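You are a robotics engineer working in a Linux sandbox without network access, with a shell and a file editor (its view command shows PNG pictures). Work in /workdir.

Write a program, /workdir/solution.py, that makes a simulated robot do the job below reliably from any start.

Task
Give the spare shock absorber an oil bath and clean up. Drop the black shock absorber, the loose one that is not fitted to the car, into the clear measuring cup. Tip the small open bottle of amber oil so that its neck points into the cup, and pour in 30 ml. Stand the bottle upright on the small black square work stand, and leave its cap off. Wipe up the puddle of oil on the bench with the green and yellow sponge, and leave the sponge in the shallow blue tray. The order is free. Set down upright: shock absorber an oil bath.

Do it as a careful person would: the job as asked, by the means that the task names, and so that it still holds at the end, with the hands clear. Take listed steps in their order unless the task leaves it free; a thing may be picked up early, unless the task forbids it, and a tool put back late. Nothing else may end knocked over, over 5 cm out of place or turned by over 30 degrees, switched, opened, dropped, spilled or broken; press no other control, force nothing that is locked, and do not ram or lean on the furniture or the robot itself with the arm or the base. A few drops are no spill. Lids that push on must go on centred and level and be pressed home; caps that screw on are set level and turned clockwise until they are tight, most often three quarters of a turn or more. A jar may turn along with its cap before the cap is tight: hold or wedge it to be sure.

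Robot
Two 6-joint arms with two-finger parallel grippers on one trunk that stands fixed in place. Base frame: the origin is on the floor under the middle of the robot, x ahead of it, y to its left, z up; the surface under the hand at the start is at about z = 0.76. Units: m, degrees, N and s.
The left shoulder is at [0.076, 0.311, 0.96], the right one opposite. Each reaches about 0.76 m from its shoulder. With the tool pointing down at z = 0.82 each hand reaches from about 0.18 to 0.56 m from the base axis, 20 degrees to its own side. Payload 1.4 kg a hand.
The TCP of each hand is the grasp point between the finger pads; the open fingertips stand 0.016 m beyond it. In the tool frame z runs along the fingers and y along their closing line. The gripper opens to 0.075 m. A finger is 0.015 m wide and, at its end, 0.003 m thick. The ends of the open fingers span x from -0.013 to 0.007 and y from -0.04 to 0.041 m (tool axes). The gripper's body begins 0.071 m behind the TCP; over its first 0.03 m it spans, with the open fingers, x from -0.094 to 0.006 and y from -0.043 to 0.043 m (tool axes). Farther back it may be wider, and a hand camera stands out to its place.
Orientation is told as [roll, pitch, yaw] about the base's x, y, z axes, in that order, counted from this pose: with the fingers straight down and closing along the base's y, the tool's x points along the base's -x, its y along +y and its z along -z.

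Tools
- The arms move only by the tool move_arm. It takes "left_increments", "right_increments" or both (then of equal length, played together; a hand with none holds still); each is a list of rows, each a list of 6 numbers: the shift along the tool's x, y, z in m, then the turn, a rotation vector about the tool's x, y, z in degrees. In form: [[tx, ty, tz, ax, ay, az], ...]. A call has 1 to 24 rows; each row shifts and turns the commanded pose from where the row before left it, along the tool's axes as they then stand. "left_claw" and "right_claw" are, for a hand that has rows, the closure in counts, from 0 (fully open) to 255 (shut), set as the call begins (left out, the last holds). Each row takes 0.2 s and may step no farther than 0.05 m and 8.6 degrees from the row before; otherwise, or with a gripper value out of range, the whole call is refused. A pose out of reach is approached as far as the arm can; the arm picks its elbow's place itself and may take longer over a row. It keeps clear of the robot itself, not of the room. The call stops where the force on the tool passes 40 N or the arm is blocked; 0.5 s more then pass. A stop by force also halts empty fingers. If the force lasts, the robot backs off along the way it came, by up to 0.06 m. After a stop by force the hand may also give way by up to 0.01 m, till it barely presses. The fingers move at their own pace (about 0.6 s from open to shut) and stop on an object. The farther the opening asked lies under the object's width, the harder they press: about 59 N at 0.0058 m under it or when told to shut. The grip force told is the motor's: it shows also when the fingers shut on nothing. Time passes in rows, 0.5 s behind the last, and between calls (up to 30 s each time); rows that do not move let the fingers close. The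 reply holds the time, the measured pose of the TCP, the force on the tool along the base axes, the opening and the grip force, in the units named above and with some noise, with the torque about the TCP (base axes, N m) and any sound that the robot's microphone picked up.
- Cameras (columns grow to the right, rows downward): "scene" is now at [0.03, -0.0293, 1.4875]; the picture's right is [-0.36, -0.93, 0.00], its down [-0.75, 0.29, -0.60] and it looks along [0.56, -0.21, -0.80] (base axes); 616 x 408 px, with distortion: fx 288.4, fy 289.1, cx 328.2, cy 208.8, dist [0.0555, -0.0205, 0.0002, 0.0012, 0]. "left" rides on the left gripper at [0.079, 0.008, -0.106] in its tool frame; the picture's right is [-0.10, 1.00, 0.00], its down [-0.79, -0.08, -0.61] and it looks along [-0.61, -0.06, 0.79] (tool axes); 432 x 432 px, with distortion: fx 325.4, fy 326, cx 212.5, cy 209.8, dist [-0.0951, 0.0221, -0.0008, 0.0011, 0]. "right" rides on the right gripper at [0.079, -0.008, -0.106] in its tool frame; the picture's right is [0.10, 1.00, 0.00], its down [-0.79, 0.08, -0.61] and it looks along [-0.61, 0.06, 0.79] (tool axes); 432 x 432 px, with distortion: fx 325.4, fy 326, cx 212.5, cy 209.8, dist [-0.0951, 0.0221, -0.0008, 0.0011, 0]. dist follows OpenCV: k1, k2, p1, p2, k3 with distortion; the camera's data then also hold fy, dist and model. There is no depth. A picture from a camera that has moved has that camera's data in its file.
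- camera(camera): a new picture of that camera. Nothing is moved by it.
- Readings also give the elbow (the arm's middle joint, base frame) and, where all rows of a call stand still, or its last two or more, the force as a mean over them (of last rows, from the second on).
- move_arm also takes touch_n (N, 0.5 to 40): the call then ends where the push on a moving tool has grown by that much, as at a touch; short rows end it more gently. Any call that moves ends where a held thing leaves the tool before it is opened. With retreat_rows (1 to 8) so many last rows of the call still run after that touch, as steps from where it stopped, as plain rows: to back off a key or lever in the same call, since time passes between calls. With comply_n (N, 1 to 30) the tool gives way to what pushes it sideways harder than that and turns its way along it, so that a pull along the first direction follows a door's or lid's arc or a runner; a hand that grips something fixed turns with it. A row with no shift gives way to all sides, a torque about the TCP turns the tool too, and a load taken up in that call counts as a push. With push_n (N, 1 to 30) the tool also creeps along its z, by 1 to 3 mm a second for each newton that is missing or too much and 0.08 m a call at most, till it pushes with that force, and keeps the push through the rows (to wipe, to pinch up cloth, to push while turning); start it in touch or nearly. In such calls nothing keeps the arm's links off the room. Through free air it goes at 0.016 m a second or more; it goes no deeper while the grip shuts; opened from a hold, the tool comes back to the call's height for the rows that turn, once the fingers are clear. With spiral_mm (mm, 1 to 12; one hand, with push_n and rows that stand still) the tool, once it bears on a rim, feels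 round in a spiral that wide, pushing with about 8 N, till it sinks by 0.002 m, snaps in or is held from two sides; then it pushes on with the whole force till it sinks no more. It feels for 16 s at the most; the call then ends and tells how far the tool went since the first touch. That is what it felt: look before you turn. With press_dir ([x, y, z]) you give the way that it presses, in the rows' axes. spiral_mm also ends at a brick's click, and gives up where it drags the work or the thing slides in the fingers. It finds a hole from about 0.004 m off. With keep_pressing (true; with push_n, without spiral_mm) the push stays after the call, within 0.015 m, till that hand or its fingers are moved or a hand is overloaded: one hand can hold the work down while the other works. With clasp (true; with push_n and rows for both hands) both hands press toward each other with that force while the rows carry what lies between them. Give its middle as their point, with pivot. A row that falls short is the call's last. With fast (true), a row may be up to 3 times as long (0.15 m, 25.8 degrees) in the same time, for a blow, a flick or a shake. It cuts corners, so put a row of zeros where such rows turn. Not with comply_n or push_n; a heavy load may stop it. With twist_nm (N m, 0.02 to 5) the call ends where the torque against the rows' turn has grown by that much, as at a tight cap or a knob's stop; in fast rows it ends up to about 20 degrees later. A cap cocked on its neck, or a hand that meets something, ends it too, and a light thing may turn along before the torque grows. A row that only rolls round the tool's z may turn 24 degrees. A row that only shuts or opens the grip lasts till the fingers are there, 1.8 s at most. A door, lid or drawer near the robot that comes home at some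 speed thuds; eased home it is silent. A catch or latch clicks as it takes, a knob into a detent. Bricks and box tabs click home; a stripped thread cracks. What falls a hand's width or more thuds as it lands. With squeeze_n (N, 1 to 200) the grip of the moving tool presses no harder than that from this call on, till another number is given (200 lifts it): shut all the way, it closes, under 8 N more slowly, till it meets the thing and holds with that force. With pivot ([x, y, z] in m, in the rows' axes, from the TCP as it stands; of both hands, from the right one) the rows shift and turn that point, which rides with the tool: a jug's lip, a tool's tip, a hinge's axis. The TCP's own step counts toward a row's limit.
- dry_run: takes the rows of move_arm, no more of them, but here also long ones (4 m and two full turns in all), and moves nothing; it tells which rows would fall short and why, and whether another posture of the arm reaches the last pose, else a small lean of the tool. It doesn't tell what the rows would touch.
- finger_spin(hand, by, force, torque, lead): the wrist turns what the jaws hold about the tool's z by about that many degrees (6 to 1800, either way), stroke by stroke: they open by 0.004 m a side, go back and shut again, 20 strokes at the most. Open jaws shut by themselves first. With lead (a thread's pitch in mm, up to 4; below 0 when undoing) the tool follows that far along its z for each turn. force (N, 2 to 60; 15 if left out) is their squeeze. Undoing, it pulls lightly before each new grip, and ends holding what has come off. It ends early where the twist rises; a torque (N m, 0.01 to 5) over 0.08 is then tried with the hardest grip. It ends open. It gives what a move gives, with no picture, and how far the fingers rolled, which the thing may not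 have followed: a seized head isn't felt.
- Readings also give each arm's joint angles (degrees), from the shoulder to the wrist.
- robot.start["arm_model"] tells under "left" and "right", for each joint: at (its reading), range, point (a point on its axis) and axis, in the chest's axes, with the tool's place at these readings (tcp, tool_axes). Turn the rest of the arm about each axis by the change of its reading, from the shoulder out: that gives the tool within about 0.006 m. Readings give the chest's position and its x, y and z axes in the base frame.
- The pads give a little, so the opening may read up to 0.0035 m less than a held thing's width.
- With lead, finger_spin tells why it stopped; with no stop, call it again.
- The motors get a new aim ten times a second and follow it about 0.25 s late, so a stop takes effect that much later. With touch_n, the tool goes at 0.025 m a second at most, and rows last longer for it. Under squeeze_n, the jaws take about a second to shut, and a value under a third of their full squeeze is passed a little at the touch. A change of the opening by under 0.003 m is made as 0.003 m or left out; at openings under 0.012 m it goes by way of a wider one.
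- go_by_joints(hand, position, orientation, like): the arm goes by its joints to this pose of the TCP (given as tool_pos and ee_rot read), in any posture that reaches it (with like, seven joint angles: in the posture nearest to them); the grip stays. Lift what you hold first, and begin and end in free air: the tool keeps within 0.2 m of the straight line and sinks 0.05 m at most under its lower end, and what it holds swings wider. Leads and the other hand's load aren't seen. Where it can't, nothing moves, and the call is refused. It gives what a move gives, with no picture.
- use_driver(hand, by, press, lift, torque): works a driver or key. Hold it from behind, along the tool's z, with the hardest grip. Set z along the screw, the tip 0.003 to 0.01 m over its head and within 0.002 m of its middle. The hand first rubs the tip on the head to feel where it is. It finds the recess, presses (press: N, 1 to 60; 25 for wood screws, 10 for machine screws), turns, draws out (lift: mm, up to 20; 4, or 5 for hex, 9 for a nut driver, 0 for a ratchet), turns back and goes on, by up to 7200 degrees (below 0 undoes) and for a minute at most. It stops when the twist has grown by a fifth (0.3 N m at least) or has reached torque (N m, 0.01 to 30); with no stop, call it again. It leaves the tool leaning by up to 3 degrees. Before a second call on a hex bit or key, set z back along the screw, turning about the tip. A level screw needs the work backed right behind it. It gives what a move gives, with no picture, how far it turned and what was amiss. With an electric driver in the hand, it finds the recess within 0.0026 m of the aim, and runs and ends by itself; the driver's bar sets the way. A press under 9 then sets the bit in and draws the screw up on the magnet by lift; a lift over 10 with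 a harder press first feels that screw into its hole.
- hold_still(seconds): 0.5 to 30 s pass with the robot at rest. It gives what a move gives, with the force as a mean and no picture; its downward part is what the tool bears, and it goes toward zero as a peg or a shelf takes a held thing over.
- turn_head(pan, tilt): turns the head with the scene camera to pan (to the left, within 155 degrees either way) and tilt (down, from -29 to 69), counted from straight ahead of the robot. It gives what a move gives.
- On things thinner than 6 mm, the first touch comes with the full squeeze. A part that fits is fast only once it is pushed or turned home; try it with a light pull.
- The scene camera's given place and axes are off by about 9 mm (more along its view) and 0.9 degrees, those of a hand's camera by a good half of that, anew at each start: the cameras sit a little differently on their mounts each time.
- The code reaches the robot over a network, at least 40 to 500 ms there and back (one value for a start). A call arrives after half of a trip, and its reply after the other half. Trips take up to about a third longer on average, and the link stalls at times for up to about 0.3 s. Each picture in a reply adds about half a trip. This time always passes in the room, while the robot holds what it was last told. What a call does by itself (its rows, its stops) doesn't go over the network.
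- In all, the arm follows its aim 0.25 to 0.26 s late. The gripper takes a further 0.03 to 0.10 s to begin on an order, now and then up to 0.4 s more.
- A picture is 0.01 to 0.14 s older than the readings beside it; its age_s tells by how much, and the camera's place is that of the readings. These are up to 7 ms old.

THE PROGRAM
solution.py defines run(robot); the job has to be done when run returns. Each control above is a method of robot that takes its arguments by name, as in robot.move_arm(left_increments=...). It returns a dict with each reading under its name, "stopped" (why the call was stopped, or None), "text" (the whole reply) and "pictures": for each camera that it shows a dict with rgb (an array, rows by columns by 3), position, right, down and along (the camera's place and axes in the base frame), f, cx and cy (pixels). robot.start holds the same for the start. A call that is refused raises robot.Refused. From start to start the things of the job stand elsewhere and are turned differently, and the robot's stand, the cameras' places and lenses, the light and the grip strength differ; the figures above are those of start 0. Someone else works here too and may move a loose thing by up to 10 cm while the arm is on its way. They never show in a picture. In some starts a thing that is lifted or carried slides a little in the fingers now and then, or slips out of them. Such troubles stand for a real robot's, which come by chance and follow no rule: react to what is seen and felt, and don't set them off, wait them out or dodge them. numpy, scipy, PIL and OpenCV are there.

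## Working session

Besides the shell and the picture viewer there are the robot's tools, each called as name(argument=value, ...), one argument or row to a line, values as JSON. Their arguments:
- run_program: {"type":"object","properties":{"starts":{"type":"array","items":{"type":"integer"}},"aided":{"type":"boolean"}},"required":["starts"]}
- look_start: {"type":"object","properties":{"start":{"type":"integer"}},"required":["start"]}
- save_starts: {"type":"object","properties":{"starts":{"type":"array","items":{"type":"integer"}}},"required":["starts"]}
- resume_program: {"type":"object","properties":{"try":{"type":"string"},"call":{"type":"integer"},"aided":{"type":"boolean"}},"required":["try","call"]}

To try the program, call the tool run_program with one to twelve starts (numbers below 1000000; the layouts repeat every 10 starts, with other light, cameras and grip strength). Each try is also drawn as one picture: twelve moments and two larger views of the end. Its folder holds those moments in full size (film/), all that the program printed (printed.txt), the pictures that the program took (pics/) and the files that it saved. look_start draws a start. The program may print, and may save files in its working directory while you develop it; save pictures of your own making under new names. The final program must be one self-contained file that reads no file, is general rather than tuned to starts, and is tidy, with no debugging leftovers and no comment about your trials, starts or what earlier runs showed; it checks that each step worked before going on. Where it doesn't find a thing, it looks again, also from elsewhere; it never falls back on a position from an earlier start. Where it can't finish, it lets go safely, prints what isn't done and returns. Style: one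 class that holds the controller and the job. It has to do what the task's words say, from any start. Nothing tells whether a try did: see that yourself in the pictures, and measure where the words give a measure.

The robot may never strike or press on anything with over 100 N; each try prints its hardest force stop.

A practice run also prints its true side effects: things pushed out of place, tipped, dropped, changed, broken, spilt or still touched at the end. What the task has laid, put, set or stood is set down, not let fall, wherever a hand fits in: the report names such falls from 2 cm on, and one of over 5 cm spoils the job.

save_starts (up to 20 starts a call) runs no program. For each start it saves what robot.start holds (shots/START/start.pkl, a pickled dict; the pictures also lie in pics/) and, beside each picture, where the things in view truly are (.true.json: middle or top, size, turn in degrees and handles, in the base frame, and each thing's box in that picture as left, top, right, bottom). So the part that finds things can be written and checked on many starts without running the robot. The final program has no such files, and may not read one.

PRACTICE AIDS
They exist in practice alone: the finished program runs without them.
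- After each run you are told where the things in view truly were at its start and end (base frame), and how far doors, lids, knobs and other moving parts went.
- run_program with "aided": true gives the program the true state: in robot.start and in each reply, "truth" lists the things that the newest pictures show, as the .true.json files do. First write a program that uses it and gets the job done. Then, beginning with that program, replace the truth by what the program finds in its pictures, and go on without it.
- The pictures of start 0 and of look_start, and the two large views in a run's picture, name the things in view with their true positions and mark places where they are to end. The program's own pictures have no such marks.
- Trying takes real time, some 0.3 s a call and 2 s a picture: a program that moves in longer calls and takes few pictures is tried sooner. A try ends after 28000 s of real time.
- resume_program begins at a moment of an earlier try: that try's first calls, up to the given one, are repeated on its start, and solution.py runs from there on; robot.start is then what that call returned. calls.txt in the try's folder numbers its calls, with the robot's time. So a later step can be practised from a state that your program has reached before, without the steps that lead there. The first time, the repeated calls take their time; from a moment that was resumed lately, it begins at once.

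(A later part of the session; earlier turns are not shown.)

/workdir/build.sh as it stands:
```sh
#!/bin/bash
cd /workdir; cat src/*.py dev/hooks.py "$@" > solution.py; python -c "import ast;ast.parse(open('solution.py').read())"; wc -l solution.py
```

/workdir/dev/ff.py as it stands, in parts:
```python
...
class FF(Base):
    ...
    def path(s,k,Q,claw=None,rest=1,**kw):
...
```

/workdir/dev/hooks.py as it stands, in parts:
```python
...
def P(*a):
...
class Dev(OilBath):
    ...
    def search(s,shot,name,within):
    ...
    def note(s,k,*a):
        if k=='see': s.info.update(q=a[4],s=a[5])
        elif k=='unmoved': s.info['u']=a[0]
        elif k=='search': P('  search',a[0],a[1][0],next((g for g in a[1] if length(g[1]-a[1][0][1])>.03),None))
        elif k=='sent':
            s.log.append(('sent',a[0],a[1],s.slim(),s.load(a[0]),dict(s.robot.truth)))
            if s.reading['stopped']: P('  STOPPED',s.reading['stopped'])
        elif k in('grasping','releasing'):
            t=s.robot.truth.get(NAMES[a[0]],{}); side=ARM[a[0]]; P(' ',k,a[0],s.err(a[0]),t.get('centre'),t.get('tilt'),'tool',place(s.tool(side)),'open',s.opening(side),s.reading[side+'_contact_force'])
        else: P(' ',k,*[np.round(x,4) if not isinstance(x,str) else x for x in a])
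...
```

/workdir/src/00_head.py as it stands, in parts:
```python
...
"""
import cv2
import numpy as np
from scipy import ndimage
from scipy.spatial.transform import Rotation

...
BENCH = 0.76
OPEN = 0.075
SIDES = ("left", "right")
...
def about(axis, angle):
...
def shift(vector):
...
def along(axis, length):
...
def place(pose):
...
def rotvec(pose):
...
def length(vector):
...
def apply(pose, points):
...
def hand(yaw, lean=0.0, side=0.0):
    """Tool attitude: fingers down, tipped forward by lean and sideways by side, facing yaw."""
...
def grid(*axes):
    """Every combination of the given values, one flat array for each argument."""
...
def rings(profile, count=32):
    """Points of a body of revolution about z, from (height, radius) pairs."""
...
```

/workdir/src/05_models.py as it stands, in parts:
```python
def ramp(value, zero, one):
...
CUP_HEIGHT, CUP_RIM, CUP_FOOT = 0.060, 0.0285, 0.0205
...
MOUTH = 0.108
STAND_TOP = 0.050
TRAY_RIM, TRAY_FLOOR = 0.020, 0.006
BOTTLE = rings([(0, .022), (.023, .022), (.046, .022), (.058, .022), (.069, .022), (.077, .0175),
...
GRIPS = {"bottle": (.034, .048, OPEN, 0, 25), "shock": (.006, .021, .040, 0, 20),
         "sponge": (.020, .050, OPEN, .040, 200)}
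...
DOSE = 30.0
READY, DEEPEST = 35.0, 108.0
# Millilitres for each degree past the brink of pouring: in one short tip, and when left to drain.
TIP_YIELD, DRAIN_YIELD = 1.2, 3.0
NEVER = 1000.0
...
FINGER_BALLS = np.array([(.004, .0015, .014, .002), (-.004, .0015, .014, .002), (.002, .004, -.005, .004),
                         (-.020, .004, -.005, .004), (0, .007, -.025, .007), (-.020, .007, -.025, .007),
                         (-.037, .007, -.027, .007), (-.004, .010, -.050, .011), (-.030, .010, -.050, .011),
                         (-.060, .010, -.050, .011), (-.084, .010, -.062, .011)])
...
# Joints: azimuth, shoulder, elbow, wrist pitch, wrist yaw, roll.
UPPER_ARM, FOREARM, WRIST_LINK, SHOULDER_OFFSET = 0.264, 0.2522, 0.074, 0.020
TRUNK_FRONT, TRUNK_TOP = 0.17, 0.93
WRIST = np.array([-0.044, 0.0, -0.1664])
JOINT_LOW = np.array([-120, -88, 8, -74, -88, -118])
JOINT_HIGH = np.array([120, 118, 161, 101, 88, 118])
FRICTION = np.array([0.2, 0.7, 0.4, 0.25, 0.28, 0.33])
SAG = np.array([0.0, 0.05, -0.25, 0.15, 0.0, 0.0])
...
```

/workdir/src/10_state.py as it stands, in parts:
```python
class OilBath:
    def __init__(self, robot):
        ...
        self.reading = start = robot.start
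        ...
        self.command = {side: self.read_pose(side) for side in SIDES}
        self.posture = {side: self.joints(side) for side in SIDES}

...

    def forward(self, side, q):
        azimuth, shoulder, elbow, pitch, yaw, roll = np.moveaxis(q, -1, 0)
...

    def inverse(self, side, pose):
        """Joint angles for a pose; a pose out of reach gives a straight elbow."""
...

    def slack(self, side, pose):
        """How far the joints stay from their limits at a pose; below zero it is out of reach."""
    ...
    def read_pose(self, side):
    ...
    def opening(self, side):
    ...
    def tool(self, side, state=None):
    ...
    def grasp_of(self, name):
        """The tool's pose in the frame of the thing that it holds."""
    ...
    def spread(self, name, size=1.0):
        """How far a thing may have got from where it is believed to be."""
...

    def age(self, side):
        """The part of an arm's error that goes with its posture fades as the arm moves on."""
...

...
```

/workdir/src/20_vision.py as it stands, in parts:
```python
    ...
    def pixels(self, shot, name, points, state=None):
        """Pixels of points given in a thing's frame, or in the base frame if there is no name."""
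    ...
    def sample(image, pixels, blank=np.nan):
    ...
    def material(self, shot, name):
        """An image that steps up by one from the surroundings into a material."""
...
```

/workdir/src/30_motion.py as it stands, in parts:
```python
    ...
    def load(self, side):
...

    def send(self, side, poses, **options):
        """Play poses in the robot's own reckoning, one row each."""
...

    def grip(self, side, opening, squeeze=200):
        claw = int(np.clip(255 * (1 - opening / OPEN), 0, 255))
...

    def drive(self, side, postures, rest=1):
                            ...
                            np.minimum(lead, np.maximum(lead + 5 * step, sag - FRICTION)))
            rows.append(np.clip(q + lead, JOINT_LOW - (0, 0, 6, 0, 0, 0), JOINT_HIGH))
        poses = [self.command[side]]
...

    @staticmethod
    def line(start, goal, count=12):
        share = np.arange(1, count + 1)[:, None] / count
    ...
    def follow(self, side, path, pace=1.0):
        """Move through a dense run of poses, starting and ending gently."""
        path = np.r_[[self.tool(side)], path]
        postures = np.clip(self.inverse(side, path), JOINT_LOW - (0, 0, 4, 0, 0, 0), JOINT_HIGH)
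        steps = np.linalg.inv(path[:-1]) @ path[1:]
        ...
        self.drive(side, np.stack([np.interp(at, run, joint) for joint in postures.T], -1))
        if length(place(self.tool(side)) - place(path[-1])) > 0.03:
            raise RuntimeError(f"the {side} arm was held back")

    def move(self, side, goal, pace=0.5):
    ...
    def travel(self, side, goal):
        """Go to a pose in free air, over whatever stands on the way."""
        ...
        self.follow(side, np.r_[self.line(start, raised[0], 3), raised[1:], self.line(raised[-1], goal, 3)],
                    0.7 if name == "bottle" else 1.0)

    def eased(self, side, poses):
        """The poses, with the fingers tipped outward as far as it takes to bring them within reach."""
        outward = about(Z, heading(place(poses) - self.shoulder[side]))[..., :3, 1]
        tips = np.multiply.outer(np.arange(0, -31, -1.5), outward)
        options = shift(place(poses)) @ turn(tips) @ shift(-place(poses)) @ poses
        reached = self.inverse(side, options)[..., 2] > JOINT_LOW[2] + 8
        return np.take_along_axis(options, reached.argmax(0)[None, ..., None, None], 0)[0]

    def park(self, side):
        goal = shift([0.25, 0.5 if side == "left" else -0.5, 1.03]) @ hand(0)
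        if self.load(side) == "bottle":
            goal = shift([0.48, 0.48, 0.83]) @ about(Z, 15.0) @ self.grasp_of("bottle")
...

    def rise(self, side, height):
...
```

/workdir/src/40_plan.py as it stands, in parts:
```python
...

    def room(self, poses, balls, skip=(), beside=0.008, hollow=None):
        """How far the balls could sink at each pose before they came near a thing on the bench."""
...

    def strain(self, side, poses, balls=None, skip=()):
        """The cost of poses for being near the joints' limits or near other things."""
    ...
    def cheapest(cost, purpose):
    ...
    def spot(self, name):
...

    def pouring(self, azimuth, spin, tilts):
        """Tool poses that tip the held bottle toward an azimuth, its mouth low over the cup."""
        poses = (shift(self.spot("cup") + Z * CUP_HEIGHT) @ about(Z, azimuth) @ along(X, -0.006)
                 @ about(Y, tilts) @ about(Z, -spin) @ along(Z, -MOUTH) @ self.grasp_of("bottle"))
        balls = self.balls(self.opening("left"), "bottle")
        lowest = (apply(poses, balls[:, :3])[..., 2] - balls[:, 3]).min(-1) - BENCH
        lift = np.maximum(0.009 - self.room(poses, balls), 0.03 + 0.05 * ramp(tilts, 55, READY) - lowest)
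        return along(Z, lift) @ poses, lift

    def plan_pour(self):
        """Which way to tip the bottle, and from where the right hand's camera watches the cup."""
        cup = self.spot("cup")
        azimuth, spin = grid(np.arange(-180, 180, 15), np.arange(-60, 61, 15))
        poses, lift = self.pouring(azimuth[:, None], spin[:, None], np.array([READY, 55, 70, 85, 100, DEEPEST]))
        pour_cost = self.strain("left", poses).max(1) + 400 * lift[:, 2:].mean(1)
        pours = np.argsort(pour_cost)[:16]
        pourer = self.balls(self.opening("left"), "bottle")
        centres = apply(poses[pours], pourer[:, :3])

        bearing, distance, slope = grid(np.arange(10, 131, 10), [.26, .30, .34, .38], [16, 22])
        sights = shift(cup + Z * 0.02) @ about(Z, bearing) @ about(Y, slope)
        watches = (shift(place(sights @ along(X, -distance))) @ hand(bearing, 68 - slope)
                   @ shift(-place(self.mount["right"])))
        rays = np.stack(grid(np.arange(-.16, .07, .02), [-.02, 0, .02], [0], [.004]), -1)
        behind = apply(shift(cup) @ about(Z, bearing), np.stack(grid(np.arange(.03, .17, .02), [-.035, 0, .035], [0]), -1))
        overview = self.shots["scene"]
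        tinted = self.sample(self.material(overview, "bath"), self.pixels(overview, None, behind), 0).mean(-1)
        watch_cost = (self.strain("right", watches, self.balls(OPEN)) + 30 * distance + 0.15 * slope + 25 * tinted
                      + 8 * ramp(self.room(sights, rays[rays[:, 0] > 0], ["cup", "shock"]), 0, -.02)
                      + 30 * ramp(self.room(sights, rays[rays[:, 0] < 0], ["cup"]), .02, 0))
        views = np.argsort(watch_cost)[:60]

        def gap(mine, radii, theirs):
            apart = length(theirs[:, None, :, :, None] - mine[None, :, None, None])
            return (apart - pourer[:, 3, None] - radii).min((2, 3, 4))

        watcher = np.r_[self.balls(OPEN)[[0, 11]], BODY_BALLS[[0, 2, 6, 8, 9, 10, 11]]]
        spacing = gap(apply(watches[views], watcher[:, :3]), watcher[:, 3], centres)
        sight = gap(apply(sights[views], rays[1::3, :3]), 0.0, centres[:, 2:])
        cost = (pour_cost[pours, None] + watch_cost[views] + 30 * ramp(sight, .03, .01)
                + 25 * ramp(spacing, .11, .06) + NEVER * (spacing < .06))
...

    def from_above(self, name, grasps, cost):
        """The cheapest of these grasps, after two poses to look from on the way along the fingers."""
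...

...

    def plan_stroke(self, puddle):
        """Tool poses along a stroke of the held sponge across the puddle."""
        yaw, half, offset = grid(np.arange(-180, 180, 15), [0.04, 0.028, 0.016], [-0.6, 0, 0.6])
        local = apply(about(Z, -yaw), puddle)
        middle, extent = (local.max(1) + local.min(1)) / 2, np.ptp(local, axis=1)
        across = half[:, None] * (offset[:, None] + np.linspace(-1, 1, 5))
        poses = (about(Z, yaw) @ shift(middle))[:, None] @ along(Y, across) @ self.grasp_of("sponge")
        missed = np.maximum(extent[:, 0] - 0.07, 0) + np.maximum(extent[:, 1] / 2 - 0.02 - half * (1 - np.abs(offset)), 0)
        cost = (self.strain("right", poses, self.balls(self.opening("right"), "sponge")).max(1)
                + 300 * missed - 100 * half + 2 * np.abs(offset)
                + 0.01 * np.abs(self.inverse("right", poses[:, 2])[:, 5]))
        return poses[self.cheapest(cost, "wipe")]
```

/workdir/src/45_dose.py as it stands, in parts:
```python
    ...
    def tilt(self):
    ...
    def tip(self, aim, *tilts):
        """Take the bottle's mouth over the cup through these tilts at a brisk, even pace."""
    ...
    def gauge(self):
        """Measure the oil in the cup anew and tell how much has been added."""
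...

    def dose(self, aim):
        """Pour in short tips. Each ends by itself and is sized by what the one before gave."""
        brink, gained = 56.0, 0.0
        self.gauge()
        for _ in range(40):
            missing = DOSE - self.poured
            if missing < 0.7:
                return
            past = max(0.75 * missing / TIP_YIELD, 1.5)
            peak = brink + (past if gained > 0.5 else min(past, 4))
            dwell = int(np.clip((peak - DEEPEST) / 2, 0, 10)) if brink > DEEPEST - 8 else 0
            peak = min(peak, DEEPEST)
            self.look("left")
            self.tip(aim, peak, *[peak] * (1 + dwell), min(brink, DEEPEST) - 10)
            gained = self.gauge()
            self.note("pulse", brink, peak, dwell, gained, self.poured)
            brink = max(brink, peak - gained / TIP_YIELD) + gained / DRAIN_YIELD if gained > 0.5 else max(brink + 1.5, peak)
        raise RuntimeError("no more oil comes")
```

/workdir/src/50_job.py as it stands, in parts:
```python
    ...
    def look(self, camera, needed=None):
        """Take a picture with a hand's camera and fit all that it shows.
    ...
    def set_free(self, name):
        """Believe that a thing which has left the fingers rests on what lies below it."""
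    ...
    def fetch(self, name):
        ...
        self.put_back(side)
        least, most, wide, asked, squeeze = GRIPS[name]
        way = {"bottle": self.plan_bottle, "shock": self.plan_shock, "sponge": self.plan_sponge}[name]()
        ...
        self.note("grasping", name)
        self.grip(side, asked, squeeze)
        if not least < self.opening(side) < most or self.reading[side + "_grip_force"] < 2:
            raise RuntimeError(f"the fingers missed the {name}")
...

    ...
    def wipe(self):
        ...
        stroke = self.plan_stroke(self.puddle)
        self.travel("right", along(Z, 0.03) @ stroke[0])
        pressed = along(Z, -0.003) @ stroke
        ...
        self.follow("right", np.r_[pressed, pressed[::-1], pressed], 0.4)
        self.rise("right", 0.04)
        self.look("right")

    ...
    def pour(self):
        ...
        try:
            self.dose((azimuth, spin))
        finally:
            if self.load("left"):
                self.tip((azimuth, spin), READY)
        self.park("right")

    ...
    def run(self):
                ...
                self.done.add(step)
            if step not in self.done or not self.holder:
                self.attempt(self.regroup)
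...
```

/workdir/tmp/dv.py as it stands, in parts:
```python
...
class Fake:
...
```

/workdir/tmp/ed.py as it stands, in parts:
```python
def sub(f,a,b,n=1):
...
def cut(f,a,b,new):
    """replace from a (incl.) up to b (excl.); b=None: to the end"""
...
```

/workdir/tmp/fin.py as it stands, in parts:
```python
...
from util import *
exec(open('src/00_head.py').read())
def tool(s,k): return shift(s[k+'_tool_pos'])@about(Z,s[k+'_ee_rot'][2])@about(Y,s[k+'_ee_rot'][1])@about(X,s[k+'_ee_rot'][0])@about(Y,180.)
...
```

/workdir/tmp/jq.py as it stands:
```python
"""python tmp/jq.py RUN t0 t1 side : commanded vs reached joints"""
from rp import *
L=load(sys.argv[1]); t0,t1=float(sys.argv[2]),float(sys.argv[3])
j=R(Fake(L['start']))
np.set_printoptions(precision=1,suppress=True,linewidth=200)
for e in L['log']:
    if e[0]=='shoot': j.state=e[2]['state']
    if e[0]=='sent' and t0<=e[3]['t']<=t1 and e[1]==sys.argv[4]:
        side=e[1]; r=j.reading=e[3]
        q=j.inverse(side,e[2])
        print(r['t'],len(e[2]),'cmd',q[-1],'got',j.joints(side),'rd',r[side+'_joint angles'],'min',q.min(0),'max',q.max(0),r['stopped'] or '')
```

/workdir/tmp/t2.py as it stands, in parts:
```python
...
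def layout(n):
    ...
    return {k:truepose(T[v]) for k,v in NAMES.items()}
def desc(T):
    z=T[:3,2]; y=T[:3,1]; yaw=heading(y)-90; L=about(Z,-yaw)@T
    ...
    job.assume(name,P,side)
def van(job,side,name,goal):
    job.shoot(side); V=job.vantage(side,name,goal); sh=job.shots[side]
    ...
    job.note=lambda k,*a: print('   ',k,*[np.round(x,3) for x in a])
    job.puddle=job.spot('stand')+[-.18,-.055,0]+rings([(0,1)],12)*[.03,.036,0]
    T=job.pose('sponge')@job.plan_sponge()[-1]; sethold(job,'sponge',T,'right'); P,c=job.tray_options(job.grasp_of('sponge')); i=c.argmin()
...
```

```bash
cd /workdir
cd tmp && python - <<'EOF'
from ed import *
cut('src/30_motion.py','    def send(','    def grip(','''    def holds(self, side, name):
        return GRIPS[name][0] < self.opening(side) < GRIPS[name][1] and self.reading[side + "_grip_force"] > 2.5

    def send(self, side, poses, **options):
        """Play poses in the robot's own reckoning, one row each unless they lie too far apart."""
        poses = list(poses)
        while poses:
            part = [self.command[side]]
            while poses and len(part) <= 24:
                step = np.linalg.inv(part[-1]) @ poses[0]
                count = 1 + int(max(length(place(step)) / .049, length(rotvec(step)) / 8.5))
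                part.append(poses.pop(0) if count == 1 else self.line(part[-1], poses[0], count)[0])
            steps = np.linalg.inv(part[:-1]) @ part[1:]
            rows = np.c_[place(steps), rotvec(steps)].tolist()
            self.reading = self.robot.move_arm(**{side + "_increments": rows}, **options)
            stopped, name = self.reading["stopped"], self.load(side)
            short = "out of reach" in self.reading["text"]
            self.command[side] = self.read_pose(side) if stopped or short else part[-1]
            self.note("sent", side, np.array(part[1:]))
            if name and not self.holds(side, name):
                self.set_free(name)
                raise RuntimeError(f"the {name} slipped from the fingers")
            if stopped and "left the tool" in stopped:
                poses = part[1 + int(re.search(r"row (\\d+)", stopped)[1]):] + poses
            elif stopped or short:
                raise RuntimeError(f"the {side} arm was stopped: {stopped or 'out of reach'}")

''')
cut('src/30_motion.py','            rows.append(np.clip(q + lead','    @staticmethod\n    def line','''            rows.append(np.clip(q + lead, JOINT_LOW - ELBOW_RESERVE, JOINT_HIGH))
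        self.lead[side] = lead
        self.send(side, self.forward(side, np.array(rows + rows[-1:] * rest)))

    def rebase(self, side):
        """An arm at rest in free air shows what it is told; a stop or a brush may have changed that."""
        told = self.forward(side, self.joints(side) + self.lead[side])
        gap = np.linalg.inv(told) @ self.command[side]
        if length(place(gap)) > 0.009 or length(rotvec(gap)) > 1.8:
            self.note("rebased", place(gap), rotvec(gap))
            self.command[side] = told

''')
sub('src/30_motion.py','JOINT_LOW - (0, 0, 4, 0, 0, 0), JOINT_HIGH)','JOINT_LOW - ELBOW_RESERVE, JOINT_HIGH)')
sub('src/30_motion.py','''        if length(place(self.tool(side)) - place(path[-1])) > 0.03:
            raise RuntimeError(f"the {side} arm was held back")
''','')
sub('src/30_motion.py','''                    0.7 if name == "bottle" else 1.0)
''','''                    0.7 if name == "bottle" else 1.0)
        self.rebase(side)
        if length(place(self.tool(side)) - place(goal)) > 0.03:
            raise RuntimeError(f"the {side} arm was held back")
''')
sub('src/30_motion.py','JOINT_LOW[2] + 8','JOINT_LOW[2] + 10')
sub('src/30_motion.py','''        goal = shift([0.25, 0.5 if side == "left" else -0.5, 1.03]) @ hand(0)
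''','''        goal = shift([0.25, 0.5 if side == "left" else -0.5, 1.03]) @ hand(0, 10)
''')
sub('src/00_head.py','import cv2\n','import re\n\nimport cv2\n')
sub('src/00_head.py','from scipy.spatial.transform','from scipy.spatial.distance import cdist\nfrom scipy.spatial.transform')
sub('src/05_models.py','JOINT_LOW = np.array([-120, -88, 8, -74, -88, -118])','JOINT_LOW = np.array([-120, -88, 17, -74, -88, -118])')
sub('src/05_models.py','FRICTION = ','ELBOW_RESERVE = np.array([0, 0, 4, 0, 0, 0])\nFRICTION = ')
sub('src/05_models.py','UPPER_ARM, FOREARM, WRIST_LINK, SHOULDER_OFFSET = 0.264, 0.2522, 0.074, 0.020','UPPER_ARM, FOREARM, WRIST_LINK, SHOULDER_OFFSET, LIMB_RADIUS = 0.264, 0.2522, 0.074, 0.020, 0.06')
sub('src/05_models.py','TRAY_RIM, TRAY_FLOOR = 0.020, 0.006','TRAY_RIM, TRAY_FLOOR = 0.020, 0.003')
sub('src/05_models.py','''READY, DEEPEST = 35.0, 108.0''','''READY, FIRST, DEEPEST = 35.0, 70.0, 110.0''')
sub('src/05_models.py','TIP_YIELD, DRAIN_YIELD = 1.2, 3.0','TIP_YIELD, DRAIN_YIELD = 1.8, 4.5')
sub('src/10_state.py','''        self.posture = {''','''        self.lead = dict.fromkeys(SIDES, 0.0)
        self.posture = {''')
cut('src/10_state.py','    def forward(','    def inverse(','''    def skeleton(self, side, q):
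        """Shoulder, elbow and the two joints of the wrist."""
        slopes = np.radians(np.cumsum(q[..., 1:4], -1))
        links = np.stack([np.sin(slopes), 0 * slopes, np.cos(slopes)], -1) * [[UPPER_ARM], [FOREARM], [WRIST_LINK]]
        points = SHOULDER_OFFSET * X + np.tri(4, 3, -1) @ links
        return apply(shift(self.shoulder[side]) @ about(Z, q[..., 0]), points)

    def forward(self, side, q):
        return (shift(self.skeleton(side, q)[..., 3, :]) @ about(Z, q[..., 0]) @ about(Y, q[..., 1:4].sum(-1))
                @ about(X, -q[..., 4]) @ about(Z, q[..., 5]) @ shift(-WRIST))

''')
sub('src/10_state.py','''    def age(self''','''    def jostle(self, name, size):
        """Allow that a touch has shifted a thing."""
        self.cov[self.slot[name], self.slot[name]] += np.diag(self.spread(name, size) ** 2)

    def age(self''')
# planning
sub('src/40_plan.py','''    def room(self''','''    def bulk(self, side, q):
        """A whole arm at these joint angles, as the centres and radii of balls."""
        joints = self.skeleton(side, q)
        limbs = [joints[..., :-1, :] + share * np.diff(joints, axis=-2) for share in (0.25, 0.5, 0.75, 1)]
        balls = self.balls(self.opening(side), self.load(side))
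        balls = balls[(balls[:, 3] > 0.01) | (np.arange(len(balls)) % len(FINGER_BALLS) == 0)]
        return (np.concatenate(limbs + [apply(self.forward(side, q), balls[:, :3])], -2),
                np.r_[np.full(12, LIMB_RADIUS), balls[:, 3]])

    @staticmethod
    def spacing(first, second):
        """The least gap between each of some sets of balls and each of some others."""
        (mine, my_radii), (theirs, their_radii) = first, second
        gaps = cdist(mine.reshape(-1, 3), theirs.reshape(-1, 3)).reshape(len(mine), -1, len(my_radii), theirs[..., 0].size)
        gaps = (gaps - my_radii[:, None]).min((1, 2)).reshape(len(mine), len(theirs), -1, len(their_radii))
        return (gaps - their_radii).min((2, 3))

    def room(self''')
cut('src/40_plan.py','    def pouring(','    def from_above(','''    def pouring(self, azimuth, spin, tilts):
        """Tool poses that tip the held bottle toward an azimuth, its mouth low over the cup."""
        poses = (shift(self.spot("cup") + Z * CUP_HEIGHT) @ about(Z, azimuth) @ along(X, -0.008)
                 @ about(Y, tilts) @ about(Z, -spin) @ along(Z, -MOUTH) @ self.grasp_of("bottle"))
        balls = self.balls(self.opening("left"), "bottle")
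        lowest = (apply(poses, balls[:, :3])[..., 2] - balls[:, 3]).min(-1) - BENCH
        lift = np.maximum(0.010 + 0.008 * ramp(tilts, 95, 75) - self.room(poses, balls),
                          0.03 + 0.05 * ramp(tilts, 60, READY) - lowest)
        return along(Z, lift) @ poses, lift

    def plan_pour(self):
        """Which way to tip the bottle, and from where the right hand's camera watches the cup."""
        cup = self.spot("cup")
        azimuth, spin = grid(np.arange(-180, 180, 15), np.arange(-60, 61, 15))
        poses, lift = self.pouring(azimuth[:, None], spin[:, None], np.array([READY, 55, 70, 85, 100, DEEPEST]))
        pour_cost = self.strain("left", poses).max(1) + 400 * lift[:, 2:].mean(1)
        pours = np.argsort(pour_cost)[:20]
        pourer, radii = self.bulk("left", self.inverse("left", poses[pours]))

        bearing, distance, slope = grid(np.arange(10, 141, 10), np.arange(.26, .47, .04), [16, 22, 28])
        sights = shift(cup + Z * 0.02) @ about(Z, bearing) @ about(Y, slope)
        watches = (shift(place(sights @ along(X, -distance))) @ hand(bearing, 68 - slope)
                   @ shift(-place(self.mount["right"])))
        rays = np.stack(grid(np.arange(-.16, .07, .02), [-.02, 0, .02], [0], [.004]), -1)
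        behind = apply(shift(cup) @ about(Z, bearing), np.stack(grid(np.arange(.03, .17, .02), [-.035, 0, .035], [0]), -1))
        overview = self.shots["scene"]
        tinted = self.sample(self.material(overview, "bath"), self.pixels(overview, None, behind), 0).mean(-1)
        watch_cost = (self.strain("right", watches, self.balls(OPEN)) + 30 * distance + 0.25 * slope + 25 * tinted
                      + 8 * ramp(self.room(sights, rays[rays[:, 0] > 0], ["cup", "shock"]), 0, -.02)
                      + 30 * ramp(self.room(sights, rays[rays[:, 0] < 0], ["cup"]), .02, 0))
        views = np.argsort(watch_cost)[:90]

        ways = np.linspace(self.joints("right"), self.inverse("right", watches[views]), 12, axis=1)
        apart = np.minimum(self.spacing((pourer[:, :1], radii), self.bulk("right", ways[:, 6:])),
                           self.spacing((pourer, radii), self.bulk("right", ways[:, -1:])))
        sight = self.spacing((pourer[:, 2:], radii), (apply(sights[views], rays[1::3, :3]), np.zeros(1)))
        cost = (pour_cost[pours, None] + watch_cost[views] + 30 * ramp(sight, .03, .01)
                + 25 * ramp(apart, .11, .05) + NEVER * (apart < .05))
        i, j = self.cheapest(cost, "pour")
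        self.note("pour plan", azimuth[pours[i]], spin[pours[i]], lift[pours[i]], bearing[views[j]], distance[views[j]], slope[views[j]], apart[i, j], sight[i, j], cost[i, j])
        return azimuth[pours[i]], spin[pours[i]], watches[views[j]]

''')
cut('src/40_plan.py','    def plan_stroke(',None,'''    def plan_stroke(self, puddle):
        """Tool poses along a stroke of the held sponge that begins beside the puddle and crosses it."""
        yaw, way, before, beyond = grid(np.arange(-180, 180, 15), [-1, 1], np.arange(.025, .07, .01), np.arange(0, .05, .01))
        local = apply(about(Z, -yaw), puddle)
        middle, extent = (local.max(1) + local.min(1)) / 2, np.ptp(local, axis=1)
        across = way[:, None] * np.linspace(-before, beyond, 6, axis=1)
        poses = (about(Z, yaw) @ shift(middle))[:, None] @ along(Y, across) @ self.grasp_of("sponge")
        missed = np.maximum(extent[:, 0] - 0.07, 0) + np.maximum(extent[:, 1] / 2 - 0.01 - beyond, 0)
        cost = (self.strain("right", poses, self.balls(self.opening("right"), "sponge")).max(1)
                + 500 * missed - 250 * before - 60 * beyond + 0.01 * np.abs(self.inverse("right", poses[:, 3])[:, 5]))
        best = self.cheapest(cost, "wipe")
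        self.note("stroke", yaw[best], way[best], before[best], beyond[best], self.room(poses[best], self.balls(self.opening("right"), "sponge")).min(), self.slack("right", poses[best]).min())
        return poses[best]

''')
# dose
cut('src/45_dose.py','    def dose(',None,'''    def dose(self, aim):
        """Pour in short tips. Each ends by itself and is sized by what the one before gave."""
        brink, gained = FIRST, 0.0
        self.gauge()
        for _ in range(30):
            missing = DOSE - self.poured
            if missing < 0.7:
                return
            past = np.clip(0.7 * missing / TIP_YIELD, 0.9, 8 if gained > 0.5 else 5)
            dwell = int(np.clip(2 * (brink - DEEPEST + 4), 0, 12))
            peak = min(brink + past, DEEPEST)
            self.look("left")
            self.tip(aim, peak, *[peak] * (1 + dwell), min(brink, DEEPEST) - 10)
            gained = self.gauge()
            self.note("pulse", brink, peak, dwell, gained, self.poured)
            brink = peak - gained / TIP_YIELD + gained / DRAIN_YIELD + (dwell > 0 and gained < 0.5) * (brink - peak + 2)
        raise RuntimeError("no more oil comes")

''')
sub('src/50_job.py','''        if not least < self.opening(side) < most or self.reading[side + "_grip_force"] < 2:''','''        if not self.holds(side, name):''')
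sub('src/50_job.py','''        least, most, wide, asked, squeeze = GRIPS[name]''','''        wide, asked, squeeze = GRIPS[name][2:]''')
sub('src/50_job.py','''        self.grip(side, asked, squeeze)
''','''        self.jostle(name, 0.15)
        self.grip(side, asked, squeeze)
''')
cut('src/50_job.py','        self.travel("right", along(Z, 0.03) @ stroke[0])','        self.rise("right", 0.04)','''        self.travel("right", along(Z, 0.02) @ stroke[0])
        pressed = along(Z, -0.004) @ stroke
        self.follow("right", np.r_[along(Z, [0.006]) @ stroke[0], pressed[1:]], 0.25)
        self.move("right", pressed[1], 0.3)
        self.move("right", pressed[-1], 0.3)
''')
sub('src/50_job.py','''            self.dose((azimuth, spin))''','''            self.follow("left", self.pouring(azimuth, spin, np.linspace(READY, FIRST - 5, 8))[0], 0.4)
            self.dose((azimuth, spin))''')
sub('src/50_job.py','''                self.tip((azimuth, spin), READY)''','''                self.follow("left", self.pouring(azimuth, spin, np.linspace(self.tilt(), READY, 12))[0], 0.5)''')
sub('src/50_job.py','if step not in self.done or not self.holder:','if step not in self.done or "bottle" not in self.holder:')
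sub('dev/hooks.py',"if s.reading['stopped']: P('  STOPPED',s.reading['stopped'])","""if s.reading['stopped']: P('  STOPPED',s.reading['stopped'][:90],s.opening(a[0]),s.reading[a[0]+'_grip_force'])
            for k,v in s.reading.items():
                if 'leant' in k or 'out of reach' in k or 'sound' in k or 'heard' in k: P('  REMARK',k,v)""")
EOF
cd .. && sed -i 's/job.assume(.sponge.,job.pose(.tray.)@along(Z,.006),.tray.)/job.assume("sponge",job.pose("tray")@along(Z,.006),"tray"); setpose(job,"right",shift([.25,-.5,1.03])@hand(0,10),.075)/' tmp/t2.py && python - <<'EOF'
s=open('/workdir/tmp/t2.py').read()
s=s.replace("def van(","""def setpose(job,side,T,op):
    r=Rotation.from_matrix((T@about(Y,180.))[:3,:3]).as_euler('xyz',degrees=True)
    job.reading=dict(job.reading,**{side+'_tool_pos':place(T),side+'_ee_rot':r,side+'_opening':op})
def van(""",1)
s=s.replace("job.puddle=job.spot('stand')+[-.18,-.055,0]+rings([(0,1)],12)*[.03,.036,0]","job.puddle=puddle(n)")
s=s.replace("def desc(","""import pickle,functools
@functools.cache
def puddle(n):
    L=pickle.load(open(f'/workdir/runs/016_start3{n}/log.pkl','rb')); sn=[e[2] for e in L['log'] if e[0]=='shoot' and e[2]['puddle'] is not None][0]
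    j=OilBath(Fake(L['start'])); j.anchor,j.state=sn['anchor'],sn['state']
    return sn['puddle']+(place(layout(n)['sponge'])-j.spot('sponge'))*(1,1,0)
def desc(""",1)
open('/workdir/tmp/t2.py','w').write(s)
EOF
python tmp/t2.py
```

```text
    stroke 45.0 1.0 0.065 0.04 0.041 37.025
    pour plan 60.0 15.0 [0.121 0.062 0.047 0.03  0.021 0.025] 100.0 0.38 16.0 0.118 0.045 28.22
0 sponge y-6 l20 s0 tray y73 l33 s-14 y76 l20 s-0 0.0 van[ 8 -4  5]b0 hid0.25 wipe y45 l20 s-0 0.105 
  bottle y-35 l60 s0 stand 0.9 van[-8  8  5]b20 hid0.34 | shock y-152 l-15 s0 in y15 l55 s0 tilt 20 tip 16 9.4 van[-8  4  5]b0 hid0.00 1.3s
    stroke 30.0 1.0 0.035 0.02 0.039 24.261
    pour plan 60.0 15.0 [0.121 0.062 0.047 0.03  0.021 0.025] 100.0 0.38 16.0 0.119 0.045 27.669
1 sponge y108 l30 s0 tray y-48 l43 s14 y-51 l30 s5 5.8 van[-4  8  5]b0 hid0.25 wipe y30 l30 s-0 0.055 
  bottle y-30 l60 s0 stand 0.0 van[-8 -8  5]b20 hid0.35 | shock y31 l5 s0 in y-75 l59 s-0 tilt 36 tip 36 21.5 van[-8  4  5]b20 hid0.00 1.0s
    stroke 45.0 -1.0 0.065 0.02 0.018 41.268
    pour plan -105.0 -15.0 [0.121 0.062 0.047 0.03  0.021 0.025] 90.0 0.42 16.0 0.118 0.041 29.415
2 sponge y99 l30 s0 tray y-48 l43 s14 y-51 l30 s0 0.0 van[-4  8  8]b0 hid0.22 wipe y45 l30 s0 0.085 
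  bottle y-30 l60 s0 stand 0.0 van[-4  8  5]b20 hid0.37 | shock y-7 l5 s0 in y-30 l59 s0 tilt 36 tip 36 21.5 van[-8  0  5]b20 hid0.00 1.1s
    stroke 120.0 -1.0 0.065 0.0 0.036 19.509
    pour plan 60.0 15.0 [0.121 0.062 0.047 0.03  0.021 0.025] 100.0 0.38 16.0 0.119 0.045 28.673
3 sponge y-47 l20 s0 tray y10 l33 s-14 y13 l20 s-0 0.0 van[-4 -4  5]b0 hid0.28 wipe y120 l20 s-0 0.065 
  bottle y20 l60 s0 stand 0.0 van[-8 -4  5]b20 hid0.35 | shock y-72 l-15 s10 in y-81 l55 s3 tilt 20 tip 18 10.1 van[4 8 5]b0 hid0.00 1.0s
    stroke 60.0 -1.0 0.065 0.02 0.017 22.534
    pour plan -105.0 -30.0 [0.121 0.066 0.05  0.035 0.026 0.031] 80.0 0.42 16.0 0.122 0.045 30.734
4 sponge y90 l20 s-15 tray y103 l35 s-28 y110 l20 s-15 0.2 van[0 0 5]b20 hid0.30 wipe y60 l20 s-15 0.085 
  bottle y-30 l63 s0 stand 4.7 van[-8  8  5]b20 hid0.38 | shock y20 l-15 s-20 in y-64 l56 s-7 tilt 20 tip 19 10.5 van[-8  8  5]b0 hid0.00 1.2s
    stroke 45.0 -1.0 0.065 0.02 0.042 23.756
    pour plan -90.0 -30.0 [0.121 0.065 0.05  0.032 0.029 0.035] 70.0 0.46 16.0 0.121 0.031 32.434
5 sponge y-49 l40 s10 tray y-17 l53 s-4 y-16 l40 s10 0.0 van[-8  8  5]b0 hid0.04 wipe y45 l40 s10 0.085 
  bottle y-25 l60 s0 stand 0.0 van[-8  8  5]b20 hid0.36 | shock y-126 l-25 s0 in y-15 l53 s-0 tilt 12 tip 13 6.6 van[-4  8  5]b0 hid0.00 0.9s
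    stroke -15.0 1.0 0.065 0.02 0.026 13.823
    pour plan -105.0 -15.0 [0.121 0.062 0.047 0.03  0.018 0.022] 90.0 0.42 16.0 0.117 0.04 28.464
6 sponge y-50 l30 s0 tray y35 l43 s-14 y38 l30 s-0 1.1 van[-4 -8  8]b0 hid0.12 wipe y-15 l30 s-0 0.085 
  bottle y-40 l63 s0 stand 0.7 van[-8  4  5]b20 hid0.36 | shock y-9 l5 s0 in y-30 l59 s-0 tilt 36 tip 36 21.5 van[-8  0  5]b20 hid0.00 1.0s
    stroke 45.0 -1.0 0.065 0.04 0.049 38.689
    pour plan -120.0 -15.0 [0.121 0.062 0.047 0.03  0.021 0.025] 100.0 0.38 16.0 0.115 0.039 27.669
7 sponge y-40 l20 s0 tray y69 l33 s-14 y72 l20 s0 0.0 van[ 8 -4  8]b40 hid0.04 wipe y45 l20 s0 0.105 
  bottle y-45 l60 s0 stand 0.9 van[-8  8  5]b20 hid0.35 | shock y-127 l-25 s0 in y-30 l53 s-0 tilt 12 tip 13 6.6 van[-4  8  5]b0 hid0.00 1.0s
    stroke 60.0 -1.0 0.065 0.04 0.059 13.879
    pour plan -105.0 -15.0 [0.121 0.062 0.047 0.03  0.021 0.025] 90.0 0.42 16.0 0.117 0.041 28.869
8 sponge y119 l20 s0 tray y20 l33 s-14 y23 l20 s-0 0.0 van[ 0 -4  5]b20 hid0.25 wipe y60 l20 s-0 0.105 
  bottle y-30 l60 s0 stand 0.3 van[-8 -8  5]b20 hid0.20 | shock y-100 l-25 s0 in y-60 l53 s-0 tilt 12 tip 13 6.6 van[-8  4  5]b0 hid0.00 1.2s
    stroke 15.0 1.0 0.065 0.04 0.066 28.668
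    pour plan -105.0 -15.0 [0.121 0.062 0.047 0.03  0.021 0.025] 90.0 0.42 16.0 0.115 0.041 28.869
9 sponge y106 l20 s0 tray y64 l33 s-14 y67 l20 s0 0.0 van[ 0 -8  8]b0 hid0.28 wipe y15 l20 s0 0.105 
  bottle y0 l60 s0 stand 0.0 van[-4  8  5]b20 hid0.34 | shock y-36 l-5 s0 in y-15 l57 s0 tilt 28 tip 26 15.3 van[-8  8  5]b0 hid0.00 1.0s
```

```bash
cd /workdir; ls; wc -l src/*.py dev/*.py
```

```text
build.sh
dev
pics
runs
shots
solution.py
src
start0
tmp
  100 src/00_head.py
   89 src/05_models.py
  162 src/10_state.py
  264 src/20_vision.py
  121 src/30_motion.py
  207 src/40_plan.py
   66 src/45_dose.py
  253 src/50_job.py
    2 src/98_note.py
  111 dev/base.py
   18 dev/e1.py
   24 dev/ff.py
   70 dev/hooks.py
   22 dev/x1.py
   25 dev/x2.py
   28 dev/x3.py
   10 dev/x4.py
    7 dev/x5.py
   34 dev/x6.py
 1613 total
```

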